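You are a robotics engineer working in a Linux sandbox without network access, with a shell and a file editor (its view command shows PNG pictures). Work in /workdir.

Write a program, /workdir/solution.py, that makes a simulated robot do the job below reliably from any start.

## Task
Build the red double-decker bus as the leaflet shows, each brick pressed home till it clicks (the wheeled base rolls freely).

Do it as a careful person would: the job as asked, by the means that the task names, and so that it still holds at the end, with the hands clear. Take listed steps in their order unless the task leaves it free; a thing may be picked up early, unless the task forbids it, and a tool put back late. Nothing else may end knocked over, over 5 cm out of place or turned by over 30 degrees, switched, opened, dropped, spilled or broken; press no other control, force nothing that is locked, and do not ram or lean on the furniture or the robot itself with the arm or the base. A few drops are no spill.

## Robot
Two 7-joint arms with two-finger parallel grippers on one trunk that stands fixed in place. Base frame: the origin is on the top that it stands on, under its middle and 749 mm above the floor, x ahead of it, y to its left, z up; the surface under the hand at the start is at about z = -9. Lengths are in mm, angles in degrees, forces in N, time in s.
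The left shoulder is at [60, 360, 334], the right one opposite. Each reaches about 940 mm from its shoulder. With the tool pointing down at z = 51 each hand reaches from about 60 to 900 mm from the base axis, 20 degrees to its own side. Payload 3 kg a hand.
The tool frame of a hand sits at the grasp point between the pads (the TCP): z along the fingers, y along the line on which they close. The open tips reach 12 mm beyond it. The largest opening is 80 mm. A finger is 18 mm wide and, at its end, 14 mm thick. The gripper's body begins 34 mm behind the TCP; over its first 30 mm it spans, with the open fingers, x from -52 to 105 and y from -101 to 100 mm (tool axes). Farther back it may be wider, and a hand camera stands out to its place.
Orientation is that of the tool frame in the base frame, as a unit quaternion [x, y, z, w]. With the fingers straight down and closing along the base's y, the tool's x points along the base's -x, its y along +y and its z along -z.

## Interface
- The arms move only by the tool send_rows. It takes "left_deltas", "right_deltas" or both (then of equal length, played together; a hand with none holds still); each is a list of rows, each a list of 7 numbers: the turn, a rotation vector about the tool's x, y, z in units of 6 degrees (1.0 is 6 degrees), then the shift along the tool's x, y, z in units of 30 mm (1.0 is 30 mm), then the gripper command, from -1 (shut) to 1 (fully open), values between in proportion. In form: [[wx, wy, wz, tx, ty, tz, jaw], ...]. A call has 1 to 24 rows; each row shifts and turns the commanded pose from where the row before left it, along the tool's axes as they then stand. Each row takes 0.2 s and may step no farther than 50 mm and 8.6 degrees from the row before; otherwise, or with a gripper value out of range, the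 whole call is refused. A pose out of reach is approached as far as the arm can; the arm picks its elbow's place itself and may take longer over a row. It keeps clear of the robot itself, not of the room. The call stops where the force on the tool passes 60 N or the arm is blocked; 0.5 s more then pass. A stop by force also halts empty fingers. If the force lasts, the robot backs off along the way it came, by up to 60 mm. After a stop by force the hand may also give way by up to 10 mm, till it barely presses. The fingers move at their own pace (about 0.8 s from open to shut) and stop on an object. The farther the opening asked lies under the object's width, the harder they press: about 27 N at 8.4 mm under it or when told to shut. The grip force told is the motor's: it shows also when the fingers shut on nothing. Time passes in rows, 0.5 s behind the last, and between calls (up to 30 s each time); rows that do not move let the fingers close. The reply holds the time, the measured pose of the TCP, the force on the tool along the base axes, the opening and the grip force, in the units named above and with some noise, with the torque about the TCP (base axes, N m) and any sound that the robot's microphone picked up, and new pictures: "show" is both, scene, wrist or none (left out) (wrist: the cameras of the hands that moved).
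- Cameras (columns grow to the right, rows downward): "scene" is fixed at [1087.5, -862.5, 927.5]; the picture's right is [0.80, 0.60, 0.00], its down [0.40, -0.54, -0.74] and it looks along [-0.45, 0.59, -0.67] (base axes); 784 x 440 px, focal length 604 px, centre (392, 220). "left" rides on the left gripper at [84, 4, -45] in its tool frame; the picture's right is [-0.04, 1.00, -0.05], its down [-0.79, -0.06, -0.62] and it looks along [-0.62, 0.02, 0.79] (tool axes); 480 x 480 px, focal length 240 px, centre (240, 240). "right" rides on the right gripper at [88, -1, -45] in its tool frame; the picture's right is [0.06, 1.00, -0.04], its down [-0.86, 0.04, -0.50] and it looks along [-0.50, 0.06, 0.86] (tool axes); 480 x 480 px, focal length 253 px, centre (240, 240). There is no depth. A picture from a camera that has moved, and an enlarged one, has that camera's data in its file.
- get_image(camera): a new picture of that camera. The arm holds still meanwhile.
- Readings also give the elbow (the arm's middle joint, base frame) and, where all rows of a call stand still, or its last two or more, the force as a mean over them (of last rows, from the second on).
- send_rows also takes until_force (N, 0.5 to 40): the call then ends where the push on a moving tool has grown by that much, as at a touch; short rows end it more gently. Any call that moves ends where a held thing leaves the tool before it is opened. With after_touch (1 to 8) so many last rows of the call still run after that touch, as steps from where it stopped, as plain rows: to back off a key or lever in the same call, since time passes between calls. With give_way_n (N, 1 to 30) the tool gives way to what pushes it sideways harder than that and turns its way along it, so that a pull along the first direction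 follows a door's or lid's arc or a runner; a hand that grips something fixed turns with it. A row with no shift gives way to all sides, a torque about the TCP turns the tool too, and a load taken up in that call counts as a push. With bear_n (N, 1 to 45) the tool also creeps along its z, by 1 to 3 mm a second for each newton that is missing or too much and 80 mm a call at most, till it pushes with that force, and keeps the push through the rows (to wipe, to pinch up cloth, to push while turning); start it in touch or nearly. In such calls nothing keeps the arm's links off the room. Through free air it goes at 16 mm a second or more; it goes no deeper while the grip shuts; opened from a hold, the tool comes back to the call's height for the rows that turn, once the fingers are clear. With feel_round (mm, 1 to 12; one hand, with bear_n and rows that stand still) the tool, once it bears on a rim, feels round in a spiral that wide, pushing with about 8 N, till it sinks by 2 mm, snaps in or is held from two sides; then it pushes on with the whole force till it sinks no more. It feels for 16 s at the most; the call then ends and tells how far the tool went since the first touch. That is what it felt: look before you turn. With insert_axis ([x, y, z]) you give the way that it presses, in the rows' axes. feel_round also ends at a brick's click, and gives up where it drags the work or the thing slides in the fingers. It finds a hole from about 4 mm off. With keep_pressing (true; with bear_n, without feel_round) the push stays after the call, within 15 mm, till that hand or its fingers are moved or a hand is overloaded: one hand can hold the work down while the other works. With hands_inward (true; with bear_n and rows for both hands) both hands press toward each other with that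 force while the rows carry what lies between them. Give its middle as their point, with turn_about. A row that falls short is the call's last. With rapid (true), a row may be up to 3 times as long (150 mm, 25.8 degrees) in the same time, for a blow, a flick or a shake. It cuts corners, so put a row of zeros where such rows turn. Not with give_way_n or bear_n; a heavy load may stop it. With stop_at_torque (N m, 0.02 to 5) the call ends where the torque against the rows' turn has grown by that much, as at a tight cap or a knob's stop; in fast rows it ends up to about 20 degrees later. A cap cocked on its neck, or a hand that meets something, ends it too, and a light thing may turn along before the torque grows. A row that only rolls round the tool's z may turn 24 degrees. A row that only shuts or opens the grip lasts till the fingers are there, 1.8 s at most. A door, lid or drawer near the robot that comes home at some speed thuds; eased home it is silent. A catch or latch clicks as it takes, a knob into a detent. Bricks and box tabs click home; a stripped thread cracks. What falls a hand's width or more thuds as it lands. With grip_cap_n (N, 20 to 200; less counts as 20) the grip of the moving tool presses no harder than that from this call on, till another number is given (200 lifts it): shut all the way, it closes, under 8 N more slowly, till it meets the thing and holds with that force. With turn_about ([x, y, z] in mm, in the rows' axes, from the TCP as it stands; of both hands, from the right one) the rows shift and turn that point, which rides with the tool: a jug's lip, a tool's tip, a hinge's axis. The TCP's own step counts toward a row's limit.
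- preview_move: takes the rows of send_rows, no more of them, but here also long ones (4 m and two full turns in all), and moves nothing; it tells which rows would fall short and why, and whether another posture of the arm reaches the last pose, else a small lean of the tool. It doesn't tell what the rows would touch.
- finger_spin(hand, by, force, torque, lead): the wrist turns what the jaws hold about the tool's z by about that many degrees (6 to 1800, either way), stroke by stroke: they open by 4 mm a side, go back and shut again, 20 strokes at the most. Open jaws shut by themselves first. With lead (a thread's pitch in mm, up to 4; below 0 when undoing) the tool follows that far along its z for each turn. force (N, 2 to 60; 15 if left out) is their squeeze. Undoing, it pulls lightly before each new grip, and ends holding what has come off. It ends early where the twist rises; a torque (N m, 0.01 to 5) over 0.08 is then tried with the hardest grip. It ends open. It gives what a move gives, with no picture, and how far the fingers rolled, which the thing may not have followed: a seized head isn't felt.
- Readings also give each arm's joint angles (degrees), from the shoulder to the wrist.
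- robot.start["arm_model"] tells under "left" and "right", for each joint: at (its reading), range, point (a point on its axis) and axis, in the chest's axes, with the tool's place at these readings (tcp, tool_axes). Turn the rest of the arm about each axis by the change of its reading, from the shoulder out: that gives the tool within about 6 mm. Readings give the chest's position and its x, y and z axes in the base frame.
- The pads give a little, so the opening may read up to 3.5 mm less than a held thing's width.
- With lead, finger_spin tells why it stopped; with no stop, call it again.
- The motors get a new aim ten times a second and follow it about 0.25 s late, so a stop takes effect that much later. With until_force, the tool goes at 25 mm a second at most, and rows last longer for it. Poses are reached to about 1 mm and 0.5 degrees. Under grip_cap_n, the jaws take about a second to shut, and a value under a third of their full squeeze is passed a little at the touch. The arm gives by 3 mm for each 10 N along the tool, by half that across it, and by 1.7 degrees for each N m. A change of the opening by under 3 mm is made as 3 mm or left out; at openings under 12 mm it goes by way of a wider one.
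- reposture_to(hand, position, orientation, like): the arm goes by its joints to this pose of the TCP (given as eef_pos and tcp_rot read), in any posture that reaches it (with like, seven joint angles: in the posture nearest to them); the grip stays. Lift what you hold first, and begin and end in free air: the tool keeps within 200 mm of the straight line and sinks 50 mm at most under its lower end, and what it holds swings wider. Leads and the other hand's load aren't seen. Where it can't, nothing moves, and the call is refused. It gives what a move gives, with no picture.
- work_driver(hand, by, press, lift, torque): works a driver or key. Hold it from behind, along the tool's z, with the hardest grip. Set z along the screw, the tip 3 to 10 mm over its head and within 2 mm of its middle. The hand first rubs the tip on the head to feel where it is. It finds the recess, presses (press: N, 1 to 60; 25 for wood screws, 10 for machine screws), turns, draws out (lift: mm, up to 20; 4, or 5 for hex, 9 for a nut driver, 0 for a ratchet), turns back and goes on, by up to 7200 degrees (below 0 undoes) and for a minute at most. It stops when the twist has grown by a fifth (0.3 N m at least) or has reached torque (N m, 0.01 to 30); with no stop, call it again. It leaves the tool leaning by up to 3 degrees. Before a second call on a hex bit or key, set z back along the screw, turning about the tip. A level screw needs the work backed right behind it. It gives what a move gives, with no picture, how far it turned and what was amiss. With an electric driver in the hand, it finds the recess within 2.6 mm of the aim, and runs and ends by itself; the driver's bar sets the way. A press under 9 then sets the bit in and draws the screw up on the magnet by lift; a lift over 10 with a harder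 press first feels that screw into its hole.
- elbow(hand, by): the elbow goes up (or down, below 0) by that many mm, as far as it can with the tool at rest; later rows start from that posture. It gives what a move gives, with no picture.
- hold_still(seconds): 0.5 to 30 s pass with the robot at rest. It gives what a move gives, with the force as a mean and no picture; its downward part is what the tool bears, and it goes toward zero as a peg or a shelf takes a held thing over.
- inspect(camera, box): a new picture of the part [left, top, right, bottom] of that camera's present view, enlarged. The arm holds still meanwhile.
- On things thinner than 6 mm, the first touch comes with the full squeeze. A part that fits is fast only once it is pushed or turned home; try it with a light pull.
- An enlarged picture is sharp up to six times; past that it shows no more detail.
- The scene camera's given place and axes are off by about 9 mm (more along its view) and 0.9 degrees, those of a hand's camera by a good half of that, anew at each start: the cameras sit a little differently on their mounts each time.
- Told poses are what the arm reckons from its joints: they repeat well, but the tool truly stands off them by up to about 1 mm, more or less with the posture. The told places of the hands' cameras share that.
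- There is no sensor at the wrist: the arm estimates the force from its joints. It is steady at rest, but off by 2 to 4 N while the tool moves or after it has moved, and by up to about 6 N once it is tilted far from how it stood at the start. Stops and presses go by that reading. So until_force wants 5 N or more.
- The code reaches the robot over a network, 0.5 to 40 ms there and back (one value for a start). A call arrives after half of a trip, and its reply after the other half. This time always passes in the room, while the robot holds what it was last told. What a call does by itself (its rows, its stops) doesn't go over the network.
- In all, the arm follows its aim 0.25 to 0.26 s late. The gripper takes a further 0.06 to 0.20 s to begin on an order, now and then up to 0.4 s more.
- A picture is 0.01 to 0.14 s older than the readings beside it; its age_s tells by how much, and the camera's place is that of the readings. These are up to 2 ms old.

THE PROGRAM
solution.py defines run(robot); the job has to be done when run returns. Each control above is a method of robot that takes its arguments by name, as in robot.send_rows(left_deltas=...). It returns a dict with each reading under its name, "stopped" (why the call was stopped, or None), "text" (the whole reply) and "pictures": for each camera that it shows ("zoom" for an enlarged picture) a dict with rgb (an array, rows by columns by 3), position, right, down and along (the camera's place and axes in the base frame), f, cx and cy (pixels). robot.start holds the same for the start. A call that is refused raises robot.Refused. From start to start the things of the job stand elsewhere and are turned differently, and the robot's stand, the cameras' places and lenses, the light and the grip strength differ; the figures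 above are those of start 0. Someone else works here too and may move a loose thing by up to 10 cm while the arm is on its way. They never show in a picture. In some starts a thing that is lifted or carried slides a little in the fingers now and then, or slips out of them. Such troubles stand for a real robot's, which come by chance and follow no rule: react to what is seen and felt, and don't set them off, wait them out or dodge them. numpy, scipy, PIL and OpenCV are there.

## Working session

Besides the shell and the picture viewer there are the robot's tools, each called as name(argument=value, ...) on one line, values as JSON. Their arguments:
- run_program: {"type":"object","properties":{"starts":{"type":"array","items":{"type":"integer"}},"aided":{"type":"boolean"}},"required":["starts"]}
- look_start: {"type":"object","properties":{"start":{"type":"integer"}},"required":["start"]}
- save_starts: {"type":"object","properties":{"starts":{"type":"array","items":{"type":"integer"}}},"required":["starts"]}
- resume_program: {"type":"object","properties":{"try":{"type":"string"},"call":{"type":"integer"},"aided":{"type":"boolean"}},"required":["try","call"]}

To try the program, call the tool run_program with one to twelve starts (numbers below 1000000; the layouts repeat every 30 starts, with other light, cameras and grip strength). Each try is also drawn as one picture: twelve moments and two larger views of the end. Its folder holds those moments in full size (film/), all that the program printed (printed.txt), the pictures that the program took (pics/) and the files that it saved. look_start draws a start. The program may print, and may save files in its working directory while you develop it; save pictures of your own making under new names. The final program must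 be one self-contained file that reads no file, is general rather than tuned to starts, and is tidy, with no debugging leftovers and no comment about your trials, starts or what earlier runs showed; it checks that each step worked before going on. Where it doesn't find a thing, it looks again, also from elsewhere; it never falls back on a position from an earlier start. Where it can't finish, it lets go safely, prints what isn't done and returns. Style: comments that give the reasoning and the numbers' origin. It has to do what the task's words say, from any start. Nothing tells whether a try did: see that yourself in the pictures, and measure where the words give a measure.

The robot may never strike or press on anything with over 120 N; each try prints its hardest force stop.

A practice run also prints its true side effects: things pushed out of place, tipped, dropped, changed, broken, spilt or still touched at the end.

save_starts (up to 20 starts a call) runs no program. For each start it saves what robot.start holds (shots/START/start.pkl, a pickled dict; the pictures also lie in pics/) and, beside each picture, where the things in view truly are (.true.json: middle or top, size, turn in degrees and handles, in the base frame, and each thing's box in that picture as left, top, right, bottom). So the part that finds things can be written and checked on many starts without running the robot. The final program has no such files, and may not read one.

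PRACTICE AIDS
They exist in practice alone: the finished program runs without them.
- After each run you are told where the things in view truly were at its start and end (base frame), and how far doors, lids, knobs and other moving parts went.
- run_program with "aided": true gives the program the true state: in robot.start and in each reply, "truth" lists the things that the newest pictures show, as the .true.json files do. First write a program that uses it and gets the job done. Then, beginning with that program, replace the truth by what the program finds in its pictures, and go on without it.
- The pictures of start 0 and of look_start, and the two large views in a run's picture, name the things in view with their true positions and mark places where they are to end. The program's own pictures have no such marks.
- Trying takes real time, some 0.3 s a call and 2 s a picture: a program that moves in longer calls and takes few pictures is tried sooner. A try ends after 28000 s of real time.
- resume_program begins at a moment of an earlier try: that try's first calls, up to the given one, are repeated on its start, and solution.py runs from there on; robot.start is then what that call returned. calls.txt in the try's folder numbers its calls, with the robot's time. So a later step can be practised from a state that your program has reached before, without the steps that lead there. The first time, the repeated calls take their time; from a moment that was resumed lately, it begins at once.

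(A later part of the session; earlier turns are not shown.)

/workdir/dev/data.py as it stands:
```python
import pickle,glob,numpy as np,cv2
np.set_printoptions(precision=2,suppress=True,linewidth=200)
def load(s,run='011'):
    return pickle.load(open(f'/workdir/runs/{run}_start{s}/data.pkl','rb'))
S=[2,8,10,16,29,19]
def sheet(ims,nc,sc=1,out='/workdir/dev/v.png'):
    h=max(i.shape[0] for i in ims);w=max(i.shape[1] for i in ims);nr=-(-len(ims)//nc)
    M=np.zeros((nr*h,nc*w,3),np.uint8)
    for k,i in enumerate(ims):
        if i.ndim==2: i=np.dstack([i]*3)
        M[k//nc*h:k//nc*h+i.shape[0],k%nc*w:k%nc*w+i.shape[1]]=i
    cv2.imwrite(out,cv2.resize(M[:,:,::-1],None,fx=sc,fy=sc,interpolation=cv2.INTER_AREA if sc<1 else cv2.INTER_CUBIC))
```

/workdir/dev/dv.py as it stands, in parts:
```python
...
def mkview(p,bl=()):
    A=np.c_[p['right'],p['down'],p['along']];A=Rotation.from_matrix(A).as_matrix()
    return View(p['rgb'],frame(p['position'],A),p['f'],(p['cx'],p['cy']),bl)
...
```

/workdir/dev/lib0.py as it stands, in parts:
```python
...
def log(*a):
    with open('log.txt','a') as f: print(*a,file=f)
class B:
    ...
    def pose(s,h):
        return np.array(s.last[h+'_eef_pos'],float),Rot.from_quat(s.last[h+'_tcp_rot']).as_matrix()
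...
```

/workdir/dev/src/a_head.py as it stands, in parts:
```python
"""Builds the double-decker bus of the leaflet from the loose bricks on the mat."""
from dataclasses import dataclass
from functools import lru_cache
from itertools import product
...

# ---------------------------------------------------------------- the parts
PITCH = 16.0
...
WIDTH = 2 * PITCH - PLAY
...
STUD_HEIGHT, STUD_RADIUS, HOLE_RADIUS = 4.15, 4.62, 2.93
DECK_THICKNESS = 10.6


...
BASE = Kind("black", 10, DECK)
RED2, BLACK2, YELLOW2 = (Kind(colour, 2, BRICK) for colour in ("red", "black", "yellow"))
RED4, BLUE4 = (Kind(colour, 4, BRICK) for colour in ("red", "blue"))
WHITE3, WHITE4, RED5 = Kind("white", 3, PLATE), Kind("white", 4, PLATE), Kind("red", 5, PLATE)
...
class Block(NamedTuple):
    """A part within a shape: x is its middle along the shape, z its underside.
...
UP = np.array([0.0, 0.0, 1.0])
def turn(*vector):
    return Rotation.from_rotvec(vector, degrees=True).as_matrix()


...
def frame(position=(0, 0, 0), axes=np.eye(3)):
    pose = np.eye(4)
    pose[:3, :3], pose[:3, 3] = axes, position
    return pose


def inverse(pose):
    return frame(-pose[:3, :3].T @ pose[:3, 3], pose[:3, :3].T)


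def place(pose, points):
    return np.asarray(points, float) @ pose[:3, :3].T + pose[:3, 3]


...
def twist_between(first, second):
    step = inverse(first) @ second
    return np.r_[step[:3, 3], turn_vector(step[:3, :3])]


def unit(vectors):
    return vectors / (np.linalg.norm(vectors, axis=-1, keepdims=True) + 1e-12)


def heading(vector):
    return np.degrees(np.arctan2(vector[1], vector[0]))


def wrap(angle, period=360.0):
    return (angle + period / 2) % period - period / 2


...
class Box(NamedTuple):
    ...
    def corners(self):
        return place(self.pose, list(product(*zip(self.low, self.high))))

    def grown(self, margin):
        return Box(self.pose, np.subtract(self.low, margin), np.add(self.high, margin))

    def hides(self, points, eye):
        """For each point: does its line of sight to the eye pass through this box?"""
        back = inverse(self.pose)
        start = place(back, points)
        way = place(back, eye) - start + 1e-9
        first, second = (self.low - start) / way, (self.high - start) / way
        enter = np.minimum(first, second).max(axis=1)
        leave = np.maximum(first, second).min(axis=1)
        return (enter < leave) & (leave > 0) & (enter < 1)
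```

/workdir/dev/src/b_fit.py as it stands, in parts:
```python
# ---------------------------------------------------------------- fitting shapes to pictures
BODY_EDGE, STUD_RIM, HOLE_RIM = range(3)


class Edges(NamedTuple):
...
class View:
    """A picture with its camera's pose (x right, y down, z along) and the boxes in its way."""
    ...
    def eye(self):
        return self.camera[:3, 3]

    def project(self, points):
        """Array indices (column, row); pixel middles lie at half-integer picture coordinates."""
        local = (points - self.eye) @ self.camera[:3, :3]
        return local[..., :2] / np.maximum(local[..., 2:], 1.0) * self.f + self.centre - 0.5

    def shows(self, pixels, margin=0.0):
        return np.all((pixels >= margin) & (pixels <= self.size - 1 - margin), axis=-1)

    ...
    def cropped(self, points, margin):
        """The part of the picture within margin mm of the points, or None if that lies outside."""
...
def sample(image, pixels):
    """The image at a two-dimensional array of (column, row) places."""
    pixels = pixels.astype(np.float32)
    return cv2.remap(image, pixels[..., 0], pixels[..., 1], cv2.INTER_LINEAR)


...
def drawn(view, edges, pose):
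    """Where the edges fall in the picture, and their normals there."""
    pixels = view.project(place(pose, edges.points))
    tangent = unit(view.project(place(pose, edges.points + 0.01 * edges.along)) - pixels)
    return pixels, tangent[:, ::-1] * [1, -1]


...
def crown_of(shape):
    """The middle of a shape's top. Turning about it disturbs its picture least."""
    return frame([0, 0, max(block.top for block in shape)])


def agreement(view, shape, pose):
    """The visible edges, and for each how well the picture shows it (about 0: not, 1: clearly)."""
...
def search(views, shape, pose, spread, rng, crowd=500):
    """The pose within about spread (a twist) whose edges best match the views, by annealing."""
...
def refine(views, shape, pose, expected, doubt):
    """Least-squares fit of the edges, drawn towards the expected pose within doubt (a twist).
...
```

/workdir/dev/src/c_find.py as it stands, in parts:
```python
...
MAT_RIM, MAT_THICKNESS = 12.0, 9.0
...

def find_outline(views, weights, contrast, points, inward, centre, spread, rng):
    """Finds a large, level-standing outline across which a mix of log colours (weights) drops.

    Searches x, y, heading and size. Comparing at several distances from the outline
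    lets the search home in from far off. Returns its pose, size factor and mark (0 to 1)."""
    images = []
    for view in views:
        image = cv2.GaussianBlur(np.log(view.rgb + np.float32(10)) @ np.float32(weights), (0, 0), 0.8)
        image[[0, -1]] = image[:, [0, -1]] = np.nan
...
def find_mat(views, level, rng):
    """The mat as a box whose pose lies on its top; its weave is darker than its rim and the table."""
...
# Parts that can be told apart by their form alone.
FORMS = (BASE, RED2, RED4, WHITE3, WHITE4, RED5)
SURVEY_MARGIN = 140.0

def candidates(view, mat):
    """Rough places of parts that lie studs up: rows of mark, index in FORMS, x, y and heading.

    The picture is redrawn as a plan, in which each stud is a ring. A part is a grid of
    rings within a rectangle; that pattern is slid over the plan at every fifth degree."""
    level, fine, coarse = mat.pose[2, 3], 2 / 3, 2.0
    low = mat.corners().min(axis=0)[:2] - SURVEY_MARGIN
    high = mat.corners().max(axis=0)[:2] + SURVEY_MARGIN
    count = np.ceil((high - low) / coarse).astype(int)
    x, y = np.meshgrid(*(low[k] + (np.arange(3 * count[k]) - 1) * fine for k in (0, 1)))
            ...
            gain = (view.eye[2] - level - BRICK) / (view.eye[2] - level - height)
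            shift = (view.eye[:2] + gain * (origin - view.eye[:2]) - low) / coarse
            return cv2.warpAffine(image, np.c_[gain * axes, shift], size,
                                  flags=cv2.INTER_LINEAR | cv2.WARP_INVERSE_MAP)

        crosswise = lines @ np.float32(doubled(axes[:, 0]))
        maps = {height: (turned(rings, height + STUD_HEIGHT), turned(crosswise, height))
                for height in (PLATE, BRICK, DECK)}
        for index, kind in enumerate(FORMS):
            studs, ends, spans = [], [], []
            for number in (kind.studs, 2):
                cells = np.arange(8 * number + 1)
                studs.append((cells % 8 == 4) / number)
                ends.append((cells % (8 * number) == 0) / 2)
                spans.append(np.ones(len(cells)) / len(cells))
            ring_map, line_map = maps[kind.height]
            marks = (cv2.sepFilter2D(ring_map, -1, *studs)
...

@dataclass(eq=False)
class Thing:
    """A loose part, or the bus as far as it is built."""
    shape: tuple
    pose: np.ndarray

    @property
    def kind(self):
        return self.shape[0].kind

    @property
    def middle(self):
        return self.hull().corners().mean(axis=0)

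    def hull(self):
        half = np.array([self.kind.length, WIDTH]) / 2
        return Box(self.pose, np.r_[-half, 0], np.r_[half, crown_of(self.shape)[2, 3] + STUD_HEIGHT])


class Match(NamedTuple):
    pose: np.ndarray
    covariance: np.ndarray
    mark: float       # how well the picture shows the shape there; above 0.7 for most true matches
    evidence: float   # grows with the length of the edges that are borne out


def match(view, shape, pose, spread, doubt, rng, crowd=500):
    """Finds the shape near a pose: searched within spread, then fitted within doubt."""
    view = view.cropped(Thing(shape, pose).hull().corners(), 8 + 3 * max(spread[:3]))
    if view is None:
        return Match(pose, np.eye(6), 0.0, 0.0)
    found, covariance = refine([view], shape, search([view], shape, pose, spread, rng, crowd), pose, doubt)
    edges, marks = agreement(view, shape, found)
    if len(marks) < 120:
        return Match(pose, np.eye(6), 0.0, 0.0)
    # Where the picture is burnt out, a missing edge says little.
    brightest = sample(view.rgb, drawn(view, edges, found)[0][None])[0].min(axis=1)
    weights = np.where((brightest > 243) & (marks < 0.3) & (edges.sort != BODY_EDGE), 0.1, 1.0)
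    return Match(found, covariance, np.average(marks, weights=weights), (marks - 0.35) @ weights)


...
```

View /workdir/dev/v.png

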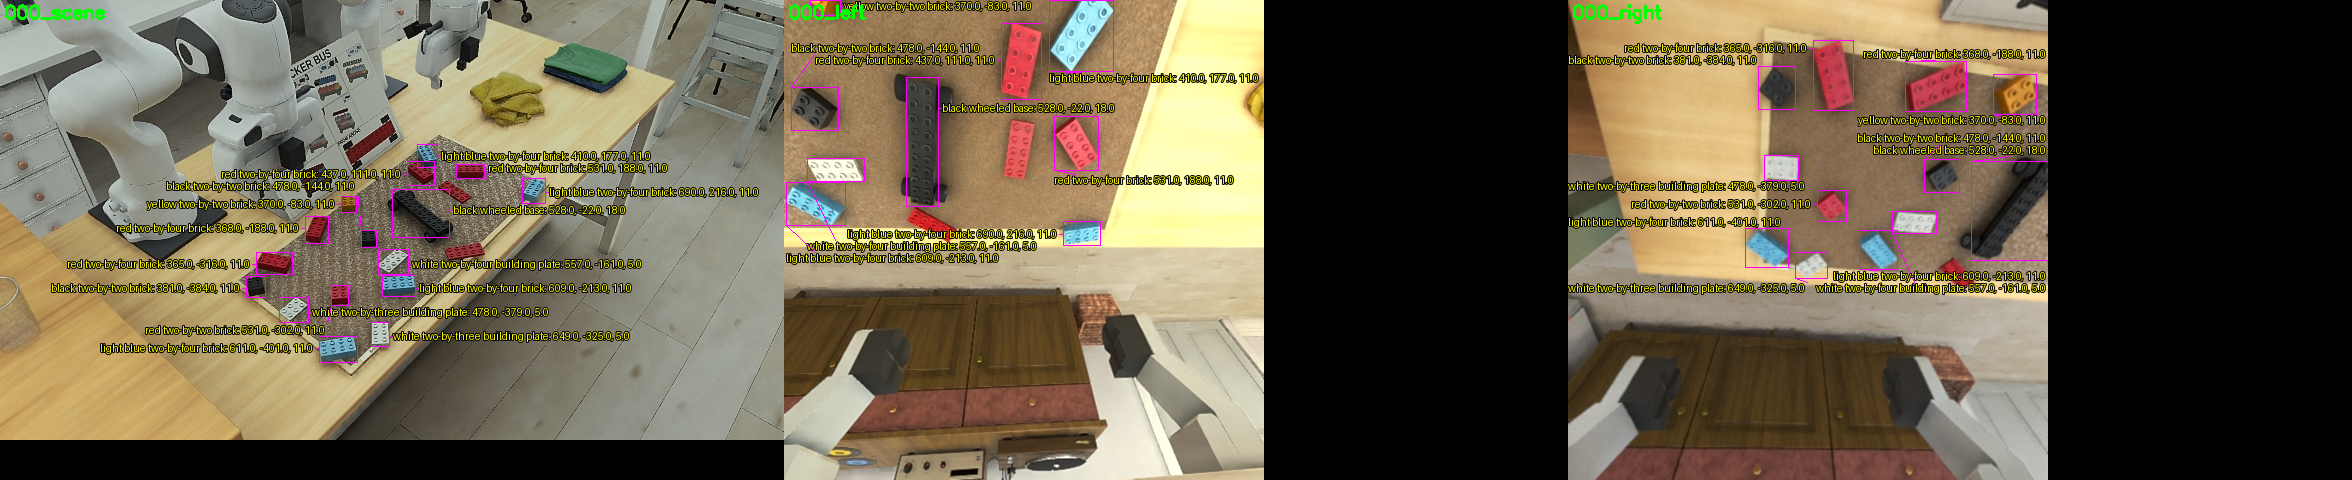

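```bash
cd /workdir/dev; python -c "
from data import *
D=load(10)['D']
from collections import Counter
print(Counter(d['tag'] for d in D)); print(D[0].keys())
ims=[d['pic']['rgb'] for d in D if d['tag'] in('leaf',)]+[d['pic']['rgb'] for d in D if d['tag'] in('wide',)]+[d['pic']['rgb'] for d in D if d['tag'] in('near',)][:2]+[d['pic']['rgb'] for d in D if d['tag'] in('calwide',)][:2]
print([i.shape for i in ims])
sheet(ims,4)
"; ls ../runs/00*/pics | head -80
```

```text
Counter({'tile': 12, 'cal': 8, 'near': 5, 'wide': 2, 'calwide': 2, 'leafwide': 1, 'leaf': 1})
dict_keys(['tag', 'hand', 'pic', 'pose', 'truth', 't', 'q'])
[(480, 480, 3), (480, 480, 3), (480, 480, 3), (480, 480, 3), (480, 480, 3), (480, 480, 3), (480, 480, 3)]
../runs/002_start1/pics:
000_left.json
000_left.png
000_right.json
000_right.png
000_scene.json
000_scene.png

../runs/004_start0/pics:
000_left.json
000_left.png
000_right.json
000_right.png
000_scene.json
000_scene.png
003_scene.json
003_scene.png
007_right.json
007_right.png
008_zoom.json
008_zoom.png

../runs/005_start0/pics:
000_left.json
000_left.png
000_right.json
000_right.png
000_scene.json
000_scene.png
005_right.json
005_right.png
006_zoom.json
006_zoom.png
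007_zoom.json
007_zoom.png
008_zoom.json
008_zoom.png
009_zoom.json
009_zoom.png
010_zoom.json
010_zoom.png

../runs/006_start0/pics:
000_left.json
000_left.png
000_right.json
000_right.png
000_scene.json
000_scene.png
005_zoom.json
005_zoom.png
009_left.json
009_left.png
032_left.json
032_left.png
033_left.json
033_left.png
035_left.json
035_left.png
037_left.json
037_left.png
037_scene.json
037_scene.png
038_zoom.json
038_zoom.png
057_left.json
057_left.png
060_left.json
060_left.png
060_scene.json
060_scene.png

../runs/007_start0/pics:
000_left.json
000_left.png
000_right.json
000_right.png
000_scene.json
000_scene.png
032_scene.json
```

View /workdir/dev/v.png

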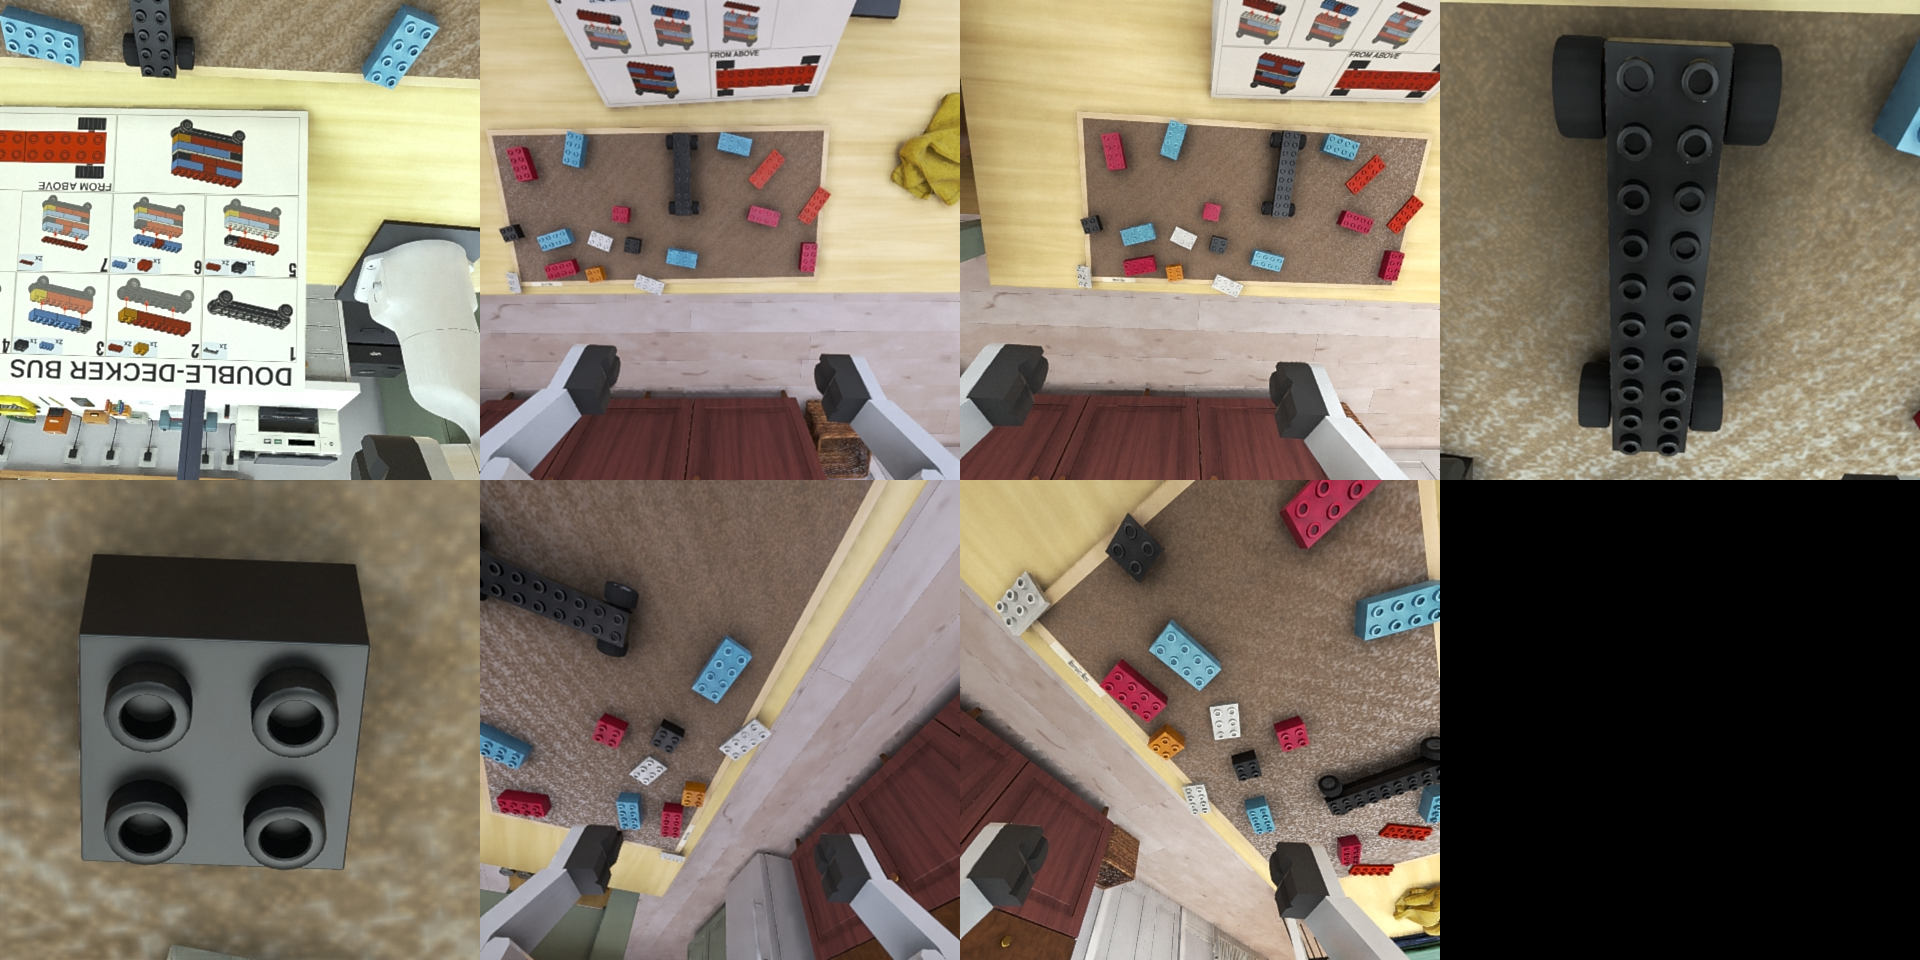

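```bash
cd /workdir/dev; cat > t8.py <<'E'
from dv import *
import json
for grp in ((10,40,70,100,130),(13,43,1003,50023)):
    for s in grp:
        T=json.load(open(f'../shots/{s}/pics/000_scene.true.json'))
        T=T if isinstance(T,list) else T.get('things',T)
        print(s,[(t['name'][:9],t['centre'][:2],t['yaw']) for t in T if 'yellow' in t['name'] or 'base' in t['name']])
st=pickle.load(open('../shots/3/start.pkl','rb'));print(st['arm_model']['left']);print(st['pictures']['left'].keys(), st['pictures']['left']['position'],st['left_eef_pos'])
ims=[]
for s in range(30):
    st=pickle.load(open(f'../shots/{s}/start.pkl','rb'))
    v=[mkview(p) for p in st['pictures'].values()]
    mat,m=find_mat(v,2,rng)
    print(s,st['chest position'],st['left_eef_pos'],st['right_eef_pos'],mat.pose[:2,3].round(),round(heading(mat.pose[:,0])),mat.high[:2].round(),round(m,2))
E
python t8.py; ls ../runs/012_start0/film; python -c "
import cv2,glob
f=sorted(glob.glob('../runs/012_start0/film/*'));print(cv2.imread(f[3]).shape)
"
```

```text
10 [('black whe', [466.0, 54.0], 2.0), ('yellow tw', [689.0, -139.0], 14.0)]
40 [('black whe', [466.0, 54.0], 2.0), ('yellow tw', [689.0, -139.0], 14.0)]
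70 [('black whe', [466.0, 54.0], 2.0), ('yellow tw', [689.0, -139.0], 14.0)]
100 [('black whe', [466.0, 54.0], 2.0), ('yellow tw', [689.0, -139.0], 14.0)]
130 [('black whe', [466.0, 54.0], 2.0), ('yellow tw', [689.0, -139.0], 14.0)]
13 [('black whe', [439.0, 158.0], 108.0), ('yellow tw', [515.0, -174.0], -66.0)]
43 [('black whe', [439.0, 157.0], 108.0), ('yellow tw', [515.0, -174.0], -66.0)]
1003 [('black whe', [439.0, 157.0], 108.0), ('yellow tw', [515.0, -174.0], -66.0)]
50023 [('black whe', [439.0, 157.0], 108.0), ('yellow tw', [515.0, -174.0], -66.0)]
{'at': [26.2, 5.3, 5.8, 107.52, -0.56, 67.24, 32.2], 'range': [[-164.0, 164.0], [-99.0, 99.0], [-164.0, 164.0], [6.0, 174.0], [-164.0, 164.0], [-33.0, 179.0], [-209.0, 119.0]], 'point': [[60.0, 360.0, 0.0], [60.0, 360.0, 0.0], [86.2, 347.1, 314.7], [155.9, 303.5, 307.1], [482.9, 98.6, 234.4], [482.9, 98.6, 234.4], [557.3, 51.7, 127.3]], 'axis': [[0.0, 0.0, -1.0], [0.4414, 0.8973, 0.0], [-0.083, 0.0408, -0.9957], [0.5295, 0.8483, -0.0093], [-0.7801, 0.4912, 0.3874], [0.5328, 0.8463, -0.0003], [0.0006, -0.0001, 1.0]], 'slides': [False, False, False, False, False, False, False], 'tcp': [557.3, 51.7, 27.3], 'tool_axes': [[-1.0, -0.0001, 0.0006], [-0.0001, 1.0, 0.0001], [-0.0006, 0.0001, -1.0]]}
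dict_keys(['position', 'right', 'down', 'along', 'f', 'cx', 'cy', 'age_s', 'rgb']) [471.1  47.  404.2] [557.2, 51.9, 361.2]
0 [0.1, -0.2, 333.9] [512.5, 91.3, 314.7] [478.8, -361.9, 322.0] [509. -75.] -4 [173. 357.] 0.64
1 [-0.1, -0.1, 334.1] [535.1, 285.2, 282.5] [619.0, -168.5, 267.8] [520.  -6.] -8 [168. 345.] 0.65
2 [0.1, -0.1, 334.1] [584.0, 333.0, 290.9] [526.7, -148.8, 281.2] [514.  15.] 13 [175. 361.] 0.56
3 [0.0, -0.1, 333.9] [557.2, 51.9, 361.2] [534.9, -418.6, 289.6] [482. -56.] -14 [166. 342.] 0.62
4 [-0.1, -0.1, 334.0] [493.1, 156.8, 338.7] [533.5, -303.8, 330.6] [553.  37.] -4 [172. 354.] 0.62
5 [0.1, -0.0, 333.9] [519.0, 303.8, 276.3] [666.0, -189.3, 355.4] [538.  67.] 10 [170. 350.] 0.77
6 [0.0, 0.2, 334.0] [536.5, 152.4, 304.9] [557.3, -299.9, 351.4] [561.  41.] -6 [163. 335.] 0.43
7 [0.1, 0.2, 334.0] [546.3, 211.7, 351.6] [469.8, -303.4, 285.4] [553. -12.] -9 [171. 352.] 0.47
8 [0.0, 0.1, 334.1] [560.7, 197.5, 271.9] [472.2, -295.2, 365.6] [512. -31.] -10 [169. 348.] 0.63
9 [0.0, 0.1, 333.9] [519.3, 167.2, 307.7] [544.8, -219.3, 285.2] [549.  64.] 7 [170. 350.] 0.68
10 [0.0, -0.0, 333.8] [527.1, 262.2, 303.4] [490.7, -221.3, 288.9] [543.   6.] 3 [170. 351.] 0.68
11 [-0.0, -0.1, 334.0] [530.2, 246.9, 357.3] [638.9, -172.7, 329.8] [536.  35.] 4 [170. 350.] 0.66
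12 [0.1, 0.1, 333.9] [593.5, 339.4, 343.2] [578.5, -211.0, 328.8] [502.  77.] 5 [177. 365.] 0.66
13 [0.1, 0.1, 334.0] [531.1, 227.3, 261.7] [498.5, -180.9, 329.9] [507. -10.] -6 [170. 350.] 0.69
14 [-0.0, -0.0, 333.7] [543.0, 136.5, 264.4] [574.6, -302.6, 266.9] [481.  -1.] -1 [168. 346.] 0.48
15 [0.0, -0.0, 334.0] [496.1, 225.1, 346.6] [597.9, -160.9, 341.0] [520.  -2.] 13 [171. 352.] 0.75
16 [-0.1, -0.0, 334.1] [629.5, 161.8, 317.4] [548.6, -383.1, 283.8] [545. -17.] -11 [170. 350.] 0.69
17 [-0.0, 0.2, 334.1] [484.7, -27.9, 364.6] [456.5, -429.2, 364.1] [ 555. -232.] 14 [172. 354.] 0.54
18 [0.0, -0.1, 334.0] [599.7, 287.8, 327.5] [560.3, -130.6, 360.7] [513.  30.] 8 [171. 351.] 0.66
19 [0.1, -0.1, 334.1] [508.1, 234.5, 261.2] [489.0, -220.8, 330.3] [531.  -2.] 0 [169. 349.] 0.6
20 [0.1, 0.1, 334.1] [654.4, 149.4, 368.1] [519.1, -324.0, 365.4] [520. -14.] -13 [163. 335.] 0.5
21 [0.1, -0.0, 334.1] [603.5, 248.5, 332.5] [602.4, -297.4, 281.1] [540. -46.] -2 [174. 359.] 0.6
22 [0.1, -0.0, 333.9] [545.8, 293.9, 310.9] [560.4, -129.1, 345.9] [539. -16.] -8 [169. 348.] 0.59
23 [-0.0, 0.1, 334.0] [545.7, 111.3, 266.4] [508.0, -326.7, 282.0] [562.  -6.] -11 [169. 349.] 0.48
24 [-0.0, 0.0, 333.8] [664.3, 216.7, 280.7] [570.2, -262.3, 296.6] [528. -29.] -12 [177. 365.] 0.55
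25 [-0.0, -0.1, 334.1] [640.5, 271.8, 345.1] [545.7, -275.0, 338.9] [547. -40.] 10 [172. 354.] 0.57
26 [0.1, -0.1, 334.1] [513.3, 294.6, 290.3] [523.4, -196.9, 263.7] [535.   1.] -8 [177. 365.] 0.47
27 [0.2, -0.1, 333.9] [548.2, 255.8, 328.0] [505.3, -146.0, 325.6] [530.  30.] 5 [172. 354.] 0.56
28 [-0.1, -0.0, 334.0] [617.7, 157.5, 356.5] [473.4, -299.1, 279.7] [515. -67.] 4 [174. 358.] 0.52
29 [-0.0, -0.2, 334.1] [536.6, -40.7, 357.5] [312.6, -409.9, 352.7] [ 560. -255.] 12 [171. 353.] 0.57
00_0s.png
01_11s.png
02_23s.png
03_28s.png
04_39s.png
05_52s.png
06_65s.png
07_76s.png
08_88s.png
09_93s.png
10_106s.png
11_117s.png
(400, 640, 3)
```

```bash
cd /workdir/dev; cat > t9.py <<'E'
from dv import *
ims=[]
def boxes(o,mount):
    B=[]
    for s in(-1,1):
        for (a,b,z0,z1,x) in((0,14,-9,12.5,10),(0,28,-34,-9,11)):
            y=sorted([s*(o/2+a),s*(o/2+b)]);B.append(([-x,y[0],z0],[x,y[1],z1]))
    B.append(([-55,-103,-150],[55,103,-34]))
    B.append(([50,mount[1]-30,-110],[mount[0]+30,mount[1]+30,mount[2]+16]))
    return B
def draw(im,v,box,sc,off):
    c=(v.project(box.corners())+.5-off)*sc
    for i in range(8):
        for b in(1,2,4):
            if not i&b: cv2.line(im,tuple(c[i].astype(int)),tuple(c[i|b].astype(int)),(0,255,0),1)
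for s in (5,11,22,1):
    st=pickle.load(open(f'../shots/{s}/start.pkl','rb'))
    T=frame(st['right_eef_pos'],Rotation.from_quat(st['right_tcp_rot']).as_matrix())
    v=mkview(st['pictures']['scene']);w=mkview(st['pictures']['right'])
    m=(inverse(T)@w.camera)[:3,3]
    off=(v.project(place(T,[20,0,-70]))-90).astype(int).clip(0)
    im=cv2.resize(v.rgb[off[1]:off[1]+180,off[0]:off[0]+180],None,fx=480/180,fy=480/180,interpolation=cv2.INTER_CUBIC)
    im2=w.rgb.copy()
    for k,(lo,hi) in enumerate(boxes(80,m)):
        if s!=5: draw(im,v,Box(T,lo,hi),480/180,off)
        if k<4: draw(im2,w,Box(T,lo,hi),1,0)
    ims+=[im,im2]
sheet(ims,4)
E
python t9.py
```

```text
(no output)
```

View /workdir/dev/v.png

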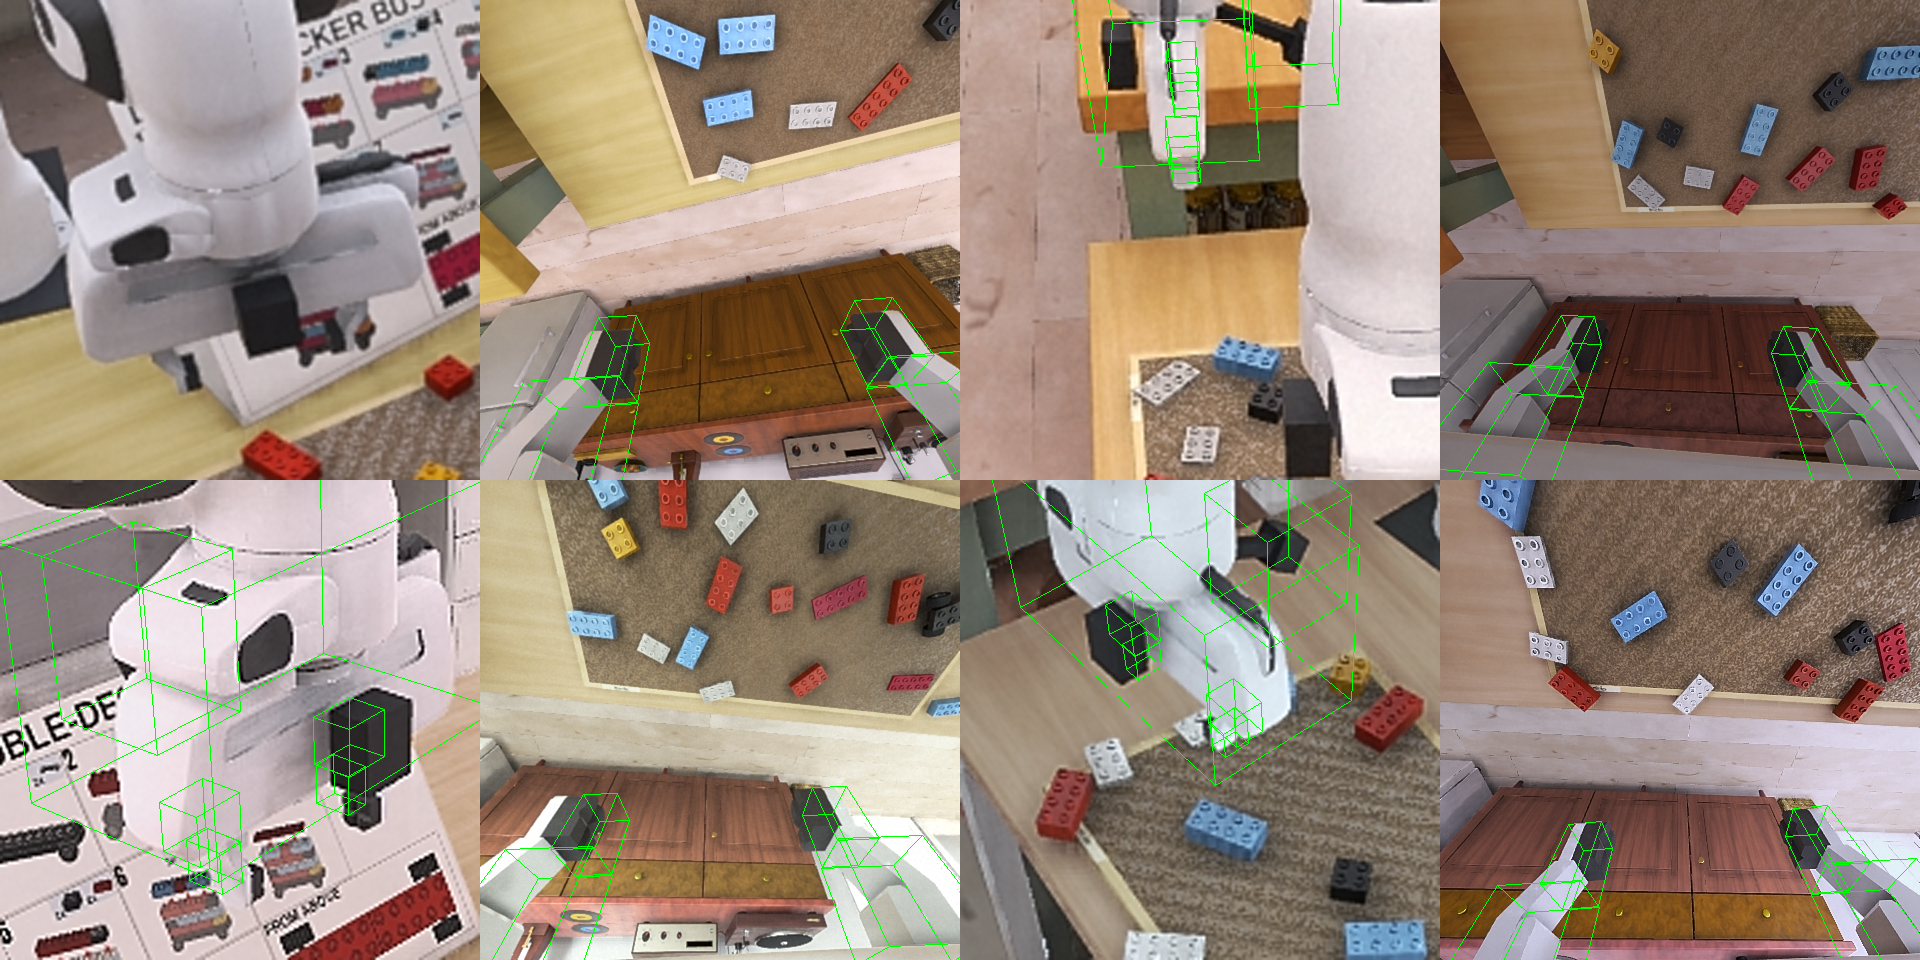

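```bash
cd /workdir/dev; sed -i 's/, rng, crowd/, crowd/; s/, spread, rng)/, spread)/; s/, rng)/)/; s/, rng, /, /; s/rng\./RANDOM./g' src/b_fit.py src/c_find.py; grep -n rng src/*.py
python - <<'E'
import re
p='/workdir/dev/src/b_fit.py';s=open(p).read()
s=s.replace("BODY_EDGE, STUD_RIM, HOLE_RIM = range(3)\n","BODY_EDGE, STUD_RIM, HOLE_RIM = range(3)\nRANDOM = np.random.default_rng(0)\n")
open(p,'w').write(s)
p='/workdir/dev/src/c_find.py';s=open(p).read()
i=s.index('@dataclass(eq=False)\nclass Thing')
s=s[:i]+'''@dataclass(eq=False)
class Thing:
    """A loose part, or the bus as far as it is built."""
    shape: tuple
    pose: np.ndarray

    @property
    def kind(self):
        return self.shape[0].kind

    @property
    def foot(self):
        return self.pose[:3, 3]

    def at(self, pose):
        return Thing(self.shape, pose)

    def hull(self):
        half = np.array([self.kind.length, TRACK if self.kind == BASE else WIDTH]) / 2
        return Box(self.pose, np.r_[-half, 0], np.r_[half, crown_of(self.shape)[2, 3] + STUD_HEIGHT])

    def boxes(self):
        """The room that it takes up: its body, and the base's two pairs of wheels."""
        pose, low, high = self.hull()
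        if self.kind != BASE:
            return [self.hull()]
        return [self.hull().grown([0, (WIDTH - TRACK) / 2, 0]),
                Box(pose, low, np.r_[low[0] + WHEEL, high[1], WHEEL]),
                Box(pose, np.r_[high[0] - WHEEL, low[1:]], np.r_[high[:2], WHEEL])]


class Match(NamedTuple):
    pose: np.ndarray
    covariance: np.ndarray
    mark: float       # how well the picture shows the shape there, from 0 to 1
    evidence: float   # grows with the length of the edges that are borne out

    @property
    def good(self):
        # A true match scores 0.6 to 0.95, a chance likeness under 0.5.
        return self.mark > 0.52


def match(view, thing, spread, doubt, crowd=500):
    """Finds the thing near its supposed pose: searched within spread, then fitted within doubt."""
    shape, missed = thing.shape, Match(thing.pose, np.eye(6), 0.0, 0.0)
    view = view.cropped(thing.hull().corners(), 8 + 3 * max(spread[:3]))
    if view is None:
        return missed
    pose, covariance = refine([view], shape, search([view], shape, thing.pose, spread, crowd), thing.pose, doubt)
    edges, marks = agreement(view, shape, pose)
    if len(marks) < 120:
        return missed
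    # Where the picture is burnt out, a missing edge says little.
    brightest = sample(view.rgb, drawn(view, edges, pose)[0][None])[0].min(axis=1)
    weights = np.where((brightest > 243) & (marks < 0.3) & (edges.sort != BODY_EDGE), 0.1, 1.0)
    return Match(pose, covariance, np.average(marks, weights=weights), (marks - 0.35) @ weights)


def best_of(matches):
    return max(matches, key=lambda found: found.evidence)


def locate(view, thing, spread, doubt, crowd=2000):
    """Like match, for a wide search. Studs look alike, so places one stud further on are tried too."""
    best = match(view, thing, spread, doubt, crowd)
    for _ in range(BASE.studs):
        nearby = np.minimum(spread, [1, 1, 1, 2, 2, 1])
        other = best_of(match(view, thing.at(best.pose @ frame(PITCH * step)), nearby, doubt, 100)
                        for step in np.vstack([np.eye(3)[:2], -np.eye(3)[:2]]))
        if other.evidence <= best.evidence:
            break
        best = other
    return best


def tint(views, points):
    """Redness and yellowness (log colour ratios) of the points, over the views that show them."""
    tints = []
    for view in views:
        pixels = view.project(points)
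        shown = view.shows(pixels)
        for box in view.blockers:
            shown &= ~box.hides(points, view.eye)
        tints.append(-np.diff(np.log(sample(view.rgb, pixels[None])[0][shown] + 10.0), axis=1))
    return np.median(np.vstack(tints + [np.zeros((1, 2))]), axis=0)


def coloured(form, redness, yellowness):
    """The kind with this form and tint, if there is one.

    The tint is taken against the brown mat's, which cancels a colour cast. Redness is then
    above 0.4 for red parts and below -0.1 for blue, black and white ones."""
    if yellowness > 0.3:
        kinds = [YELLOW2]
    elif redness > 0.12:
        kinds = [RED2, RED4, RED5]
    else:
        kinds = [BLACK2, BLUE4, WHITE3, WHITE4, BASE]
    return next((kind for kind in kinds if (kind.studs, kind.height) == (form.studs, form.height)), None)


def recognise(sharp, wide, mat, forms):
    """The parts that lie studs up, clearest first, from enlarged (sharp) and plain (wide) views."""
    rows = []
    for number, view in enumerate(sharp):
        rough = candidates(view, mat, forms)
        for box in view.blockers:
            rough = rough[~box.hides(np.c_[rough[:, 2:4], np.full(len(rough), mat.pose[2, 3] + 12)], view.eye)]
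        rows.append(np.c_[rough, np.full(len(rough), number)])
    rows = np.vstack(rows)
    rows = rows[np.argsort(-rows[:, 0])]
    mat_tint = tint(wide, mat.grown([-20, -20, 0]).grid(25))
    things, misses = [], 0
    while len(rows) and misses < 12:
        # Of all forms that may cover the best spot left, the one with the most evidence wins.
        offset = ((rows[0, 2:4] - rows[:, 2:4]) @ [1, 1j]) * np.exp(-1j * np.radians(rows[:, 4]))
        lengths = np.array([form.length for form in forms])[rows[:, 1].astype(int)]
        rivals = rows[(abs(offset.real) < lengths / 2) & (abs(offset.imag) < 14)]
        results = []
        for _, index, x, y, yaw, number in rivals[np.unique(rivals[:, 1], return_index=True)[1]]:
            thing = Thing((Block(forms[int(index)]),), frame([x, y, mat.pose[2, 3]], turn(0, 0, yaw)))
            # A part may hang over the mat's edge or lie beside it.
            sunk = MAT_THICKNESS / 2 * (inset(mat, thing.foot) < 15)
            thing.pose[2, 3] -= sunk
            doubt = [9, 9, 1 + sunk, 20, 20, 9]
            fits = [match(sharp[int(number)], thing, [1.5 + sunk / 3, 1.5 + sunk / 3, 0, 9, 9, 3], doubt, 300)]
            thing.pose = fits[0].pose
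            fits += [match(view, thing, [1.5 + sunk / 3, 1.5 + sunk / 3, 0, 3, 3, 1], doubt, 100)
                     for view in sharp if view is not sharp[int(number)]]
            thing.pose = best_of(fits).pose
            colour = tint(wide, thing.boxes()[0].grown([-5, -5, -4]).grid(4)) - mat_tint
            kind = coloured(thing.kind, *colour)
            if kind and best_of(fits).good:
                results.append((sum(max(0, fit.evidence) for fit in fits), Thing((Block(kind),), thing.pose)))
                results[-1][1].info = (colour.round(2), [round(float(f.mark), 2) for f in fits])  #DEV
        if not results:
            misses += 1
            rows = rows[abs(offset) > 12]
            continue
        things.append(max(results, key=lambda result: result[0])[1])
        things[-1].info += (sorted(int(r[0]) for r in results)[-2:],)  #DEV
        spots = np.c_[rows[:, 2:4], np.full(len(rows), mat.pose[2, 3])]
        rows = rows[(inset(things[-1].boxes()[0], spots) < -10) & (abs(offset) > 6)]
    return things
'''
s=s.replace("def candidates(view, mat):","def candidates(view, mat, forms):").replace("enumerate(FORMS)","enumerate(forms)").replace("index in FORMS","index in forms")
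s=s.replace("FORMS = (BASE, RED2, RED4, WHITE3, WHITE4, RED5)","FORMS = (RED2, RED4, WHITE3, WHITE4, RED5)")
open(p,'w').write(s)

p='/workdir/dev/src/a_head.py';s=open(p).read()
s=s.replace("DECK_THICKNESS = 10.6\n","DECK_THICKNESS, TRACK, WHEEL = 10.6, 58.0, 30.0\n")
s=s.replace("from dataclasses import dataclass\n","from collections import Counter\nfrom dataclasses import dataclass\n")
s=s.replace('''    def hides(self, points, eye):''','''    def grid(self, step):
        """Points all through the box, its faces included, at most step apart."""
        lines = [np.linspace(a, b, int(np.ceil((b - a) / step)) + 1) for a, b in zip(self.low, self.high)]
        return place(self.pose, np.stack(np.meshgrid(*lines), axis=-1).reshape(-1, 3))

    def hides(self, points, eye):''')
s+='''

def inset(box, points):
    """How far the points lie inside the box's outline as seen from above; negative outside."""
    local = place(inverse(box.pose), points)[..., :2]
    return np.minimum(local - box.low[:2], box.high[:2] - local).min(axis=-1)


def clearance(poses, boxes, obstacles):
    """For each pose: at least how far the boxes that ride on it stay from the obstacles.

    This is the widest gap along any face's normal; it is negative where they overlap."""
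    least = np.full(len(poses), np.inf)
    for box, other in product(boxes, obstacles):
        half, other_half = (np.subtract(each.high, each.low) / 2 for each in (box, other))
        relative = inverse(other.pose @ frame(other.low + other_half)) @ poses @ (box.pose @ frame(box.low + half))
        axes, middle = relative[:, :3, :3], relative[:, None, :3, 3]
        gaps = np.hstack([abs(middle[:, 0]) - other_half - abs(axes) @ half,
                          abs(middle @ axes)[:, 0] - half - other_half @ abs(axes)])
        least = np.minimum(least, gaps.max(axis=1))
    return least
'''
s=s.replace("# ---------------------------------------------------------------- the parts","""import pickle, time, traceback  #DEV
np.set_printoptions(precision=2, suppress=True, linewidth=200)  #DEV
def note(*a):  #DEV
    with open('log.txt', 'a') as f: print(*[round(float(x), 2) if isinstance(x, (float, np.floating)) else x for x in a], file=f)  #DEV
# ---------------------------------------------------------------- the parts""")
open(p,'w').write(s)
E
cat > src/d_hand.py <<'E'

# ---------------------------------------------------------------- the hands
DOWN = np.diag([-1.0, 1.0, -1.0])
TIP = 12.5             # the fingertips reach this far beyond the TCP
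FULL_OPENING = 80.0
ARM_LENGTH = 708.0     # shoulder to wrist: 720 mm when stretched, by the arm's model
WRIST_BACK, WRIST_ASIDE = 207.0, 88.0   # from the TCP to the wrist, by the same model
# The last joint turns 164 degrees either way; the rest is left for the elbow's swing.
ROLL_RANGE = 148.0
ZOOM = 4


class Setback(Exception):
    """A step went wrong in a way that a fresh look and another try may mend."""


def view_of(picture):
    axes = Rotation.from_matrix(np.c_[picture["right"], picture["down"], picture["along"]]).as_matrix()
    return View(np.asarray(picture["rgb"]), frame(picture["position"], axes),
                picture["f"], (picture["cx"], picture["cy"]))


def pointing_down(position, yaw, lean=0.0):
    """A tool pose. At yaw 0 the camera is on the robot's side; lean turns its view further down."""
    return frame(position, turn(0, 0, yaw) @ turn(0, lean, 0) @ DOWN)


def raised(pose, height):
    return frame(height * UP) @ pose


def fingers(opening):
    """Both fingers in the tool's frame: the tips, and the shanks that slant outward above them."""
    sections = (([-9.5, opening / 2, -9], [9.5, opening / 2 + 14, TIP]),
                ([-10.5, opening / 2 + 2, -18], [10.5, opening / 2 + 20, -9]),
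                ([-10.5, opening / 2 + 2, -34], [10.5, opening / 2 + 28, -18]))
    return [Box(frame(axes=turn(0, 0, yaw)), np.array(low), np.array(high))
            for low, high in sections for yaw in (0, 180)]


class Hand:
    """One arm with its gripper and camera."""

    def __init__(self, robot, side):
        self.robot, self.side, self.reply = robot, side, robot.start
        self.shoulder = np.add(robot.start["chest position"], robot.start["arm_model"][side]["point"][0])
        self.outward = np.sign(self.shoulder[1])
        self.opening = FULL_OPENING   # as asked
        self.load = None              # the held thing, with its pose in the tool's frame
        self.lens = view_of(robot.start["pictures"][side])
        self.told_mount = inverse(self.pose) @ self.lens.camera
        self.mount = self.told_mount  # the camera in the tool's frame, until it is calibrated

    def reading(self, name):
        return np.array(self.reply[f"{self.side}_{name}"], float)

    @property
    def pose(self):
        return frame(self.reading("eef_pos"), Rotation.from_quat(self.reading("tcp_rot")).as_matrix())

    def body(self):
        """The hand behind the fingers, in the tool's frame: gripper, plug, camera and wrist."""
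        camera = self.mount[:3, 3]
        spans = (([-33, -102, -110], [33, 102, -34]), ([-53, -30, -110], [0, 30, -34]),
                 (camera + [-60, -28, -60], camera + [28, 28, 16]), ([-75, -75, -260], [75, 75, -105]))
        return [Box(frame(), np.array(low), np.array(high)) for low, high in spans]

    def roll(self, poses):
        """For each tool pose: about how far the last joint stands from the middle of its range."""
        bearing = heading((poses[:, :3, 3] - self.shoulder).T)
        return wrap(heading(poses[:, :3, 1].T) - 90 - bearing + 45 * self.outward)

    def wrists(self, poses):
        """For each tool pose: the frame of the wrist, with x away from the shoulder and z as the tool's."""
        along = poses[:, :3, 2]
        behind = poses[:, :3, 3] - WRIST_BACK * along
        across = unit(np.cross(along, behind - self.shoulder))
        wrists = poses.copy()
        wrists[:, :3, 0], wrists[:, :3, 1] = np.cross(across, along), across
        wrists[:, :3, 3] = behind - WRIST_ASIDE * wrists[:, :3, 0]
        return wrists

    def reaches(self, poses, spare=0.0):
        stretch = np.linalg.norm(self.wrists(poses)[:, :3, 3] - self.shoulder, axis=1)
        return (stretch < ARM_LENGTH - spare) & (abs(self.roll(poses)) < ROLL_RANGE)

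    def follow(self, poses, pace=45.0, rest=1, **options):
        """Moves through the poses at pace mm a row, then rests for some rows. Returns why it stopped, if it did.

        The steps are counted from the measured pose, so that each move also mends the last one's error."""
        rows, here = [], self.pose
        for goal in poses:
            step = twist_between(here, goal)
            count = int(max(np.linalg.norm(step[:3]) / pace, np.linalg.norm(step[3:]) / 8.4)) + 1
            rows += [np.r_[step[3:] / 6, step[:3] @ turn(*step[3:] * k / count) / 30] / count for k in range(count)]
            here = goal
        rows = [[*map(float, row), float(2 * self.opening / FULL_OPENING - 1)] for row in rows + [np.zeros(6)] * rest]
        for first in range(0, len(rows), 24):
            self.reply = self.robot.send_rows(**{f"{self.side}_deltas": rows[first:first + 24]}, **options)
            if self.reply.get('heard'): note('      heard', self.reply['heard'], self.reply['time'])  #DEV
            if self.reply["stopped"]:
                note('      stopped', self.reply['time'], self.reply['stopped'][:150], self.reading('eef_pos'), self.reading('wrist_force'), self.reading('opening'))  #DEV
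                return self.reply["stopped"]
        return None

    def set_opening(self, opening):
        self.opening = min(opening, FULL_OPENING)
        self.follow([], rest=2)

    def corrected(self, told):
        """A view of this hand's camera with the calibrated mount in place of the told one."""
        tool = told.camera @ inverse(self.told_mount)
        return View(told.rgb, tool @ self.mount, told.f, told.centre, told.blockers)

    def picture(self, box=None):
        """A new picture, or an enlarged part of it, with the camera's pose as told."""
        if box is None:
            view = view_of(self.robot.get_image(camera=self.side)["pictures"][self.side])
        else:
            view = view_of(self.robot.inspect(camera=self.side, box=[int(edge) for edge in box])["pictures"]["zoom"])
        tool = view.camera @ inverse(self.told_mount)
        view.blockers = [Box(tool @ box.pose, box.low, box.high).grown(1) for box in fingers(self.reading("opening"))]
        return view

    def pixels_of(self, points):
        """Where the points fall in a plain picture taken from here, drawn in to its border."""
        view = View(self.lens.rgb, self.pose @ self.mount, self.lens.f, self.lens.centre)
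        return np.clip(view.project(points), 0, view.size)

    def look(self, box):
        """A view that is enlarged as far as still shows the box; beyond six times nothing is gained."""
        pixels = self.pixels_of(box.corners())
        side = int(max(np.ptp(pixels, axis=0).max(), self.lens.size[0] / 6))
        corner = np.clip((pixels.min(axis=0) + pixels.max(axis=0) - side) // 2, 0, self.lens.size - side)
        return self.corrected(self.picture([*corner, *(corner + side)]))

    def panorama(self, box):
        """A plain picture, and a large one in which the box is covered with enlarged tiles; both as told."""
        wide = self.picture()
        large = cv2.resize(wide.rgb, None, fx=ZOOM, fy=ZOOM, interpolation=cv2.INTER_CUBIC)
        pixels, size = self.pixels_of(box.grid(20)), wide.size[0]
        side = size // ZOOM
        first = pixels.min(axis=0).astype(int)
        corners = np.minimum(first + (pixels - first) // side * side, size - side).astype(int)
        for corner in np.unique(corners, axis=0):
            left, top = ZOOM * corner
            tile = self.picture([*corner, *(corner + side)])
            large[top:top + size, left:left + size] = cv2.resize(tile.rgb, (size, size))
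        return wide, View(large, wide.camera, ZOOM * wide.f, ZOOM * wide.centre, wide.blockers)
E
python - <<'E'
import sys; sys.path.insert(0,'/workdir/dev')
from data import *
D=load(10)['D']
print([(d['tag'],d['pic']['f'],d['pic']['cx'],d['pic']['position']) for d in D[:4]])
E
```

```text
[('wide', 238.4, 240.0, array([489.3, 124.6, 521.5])), ('cal', 1003.9, 231.6, array([559.6,  14.8, 186.1])), ('cal', 1217.5, 219.6, array([602.3, 134.9, 255.7])), ('calwide', 238.4, 240.0, array([602.3, 134.9, 255.7]))]
```

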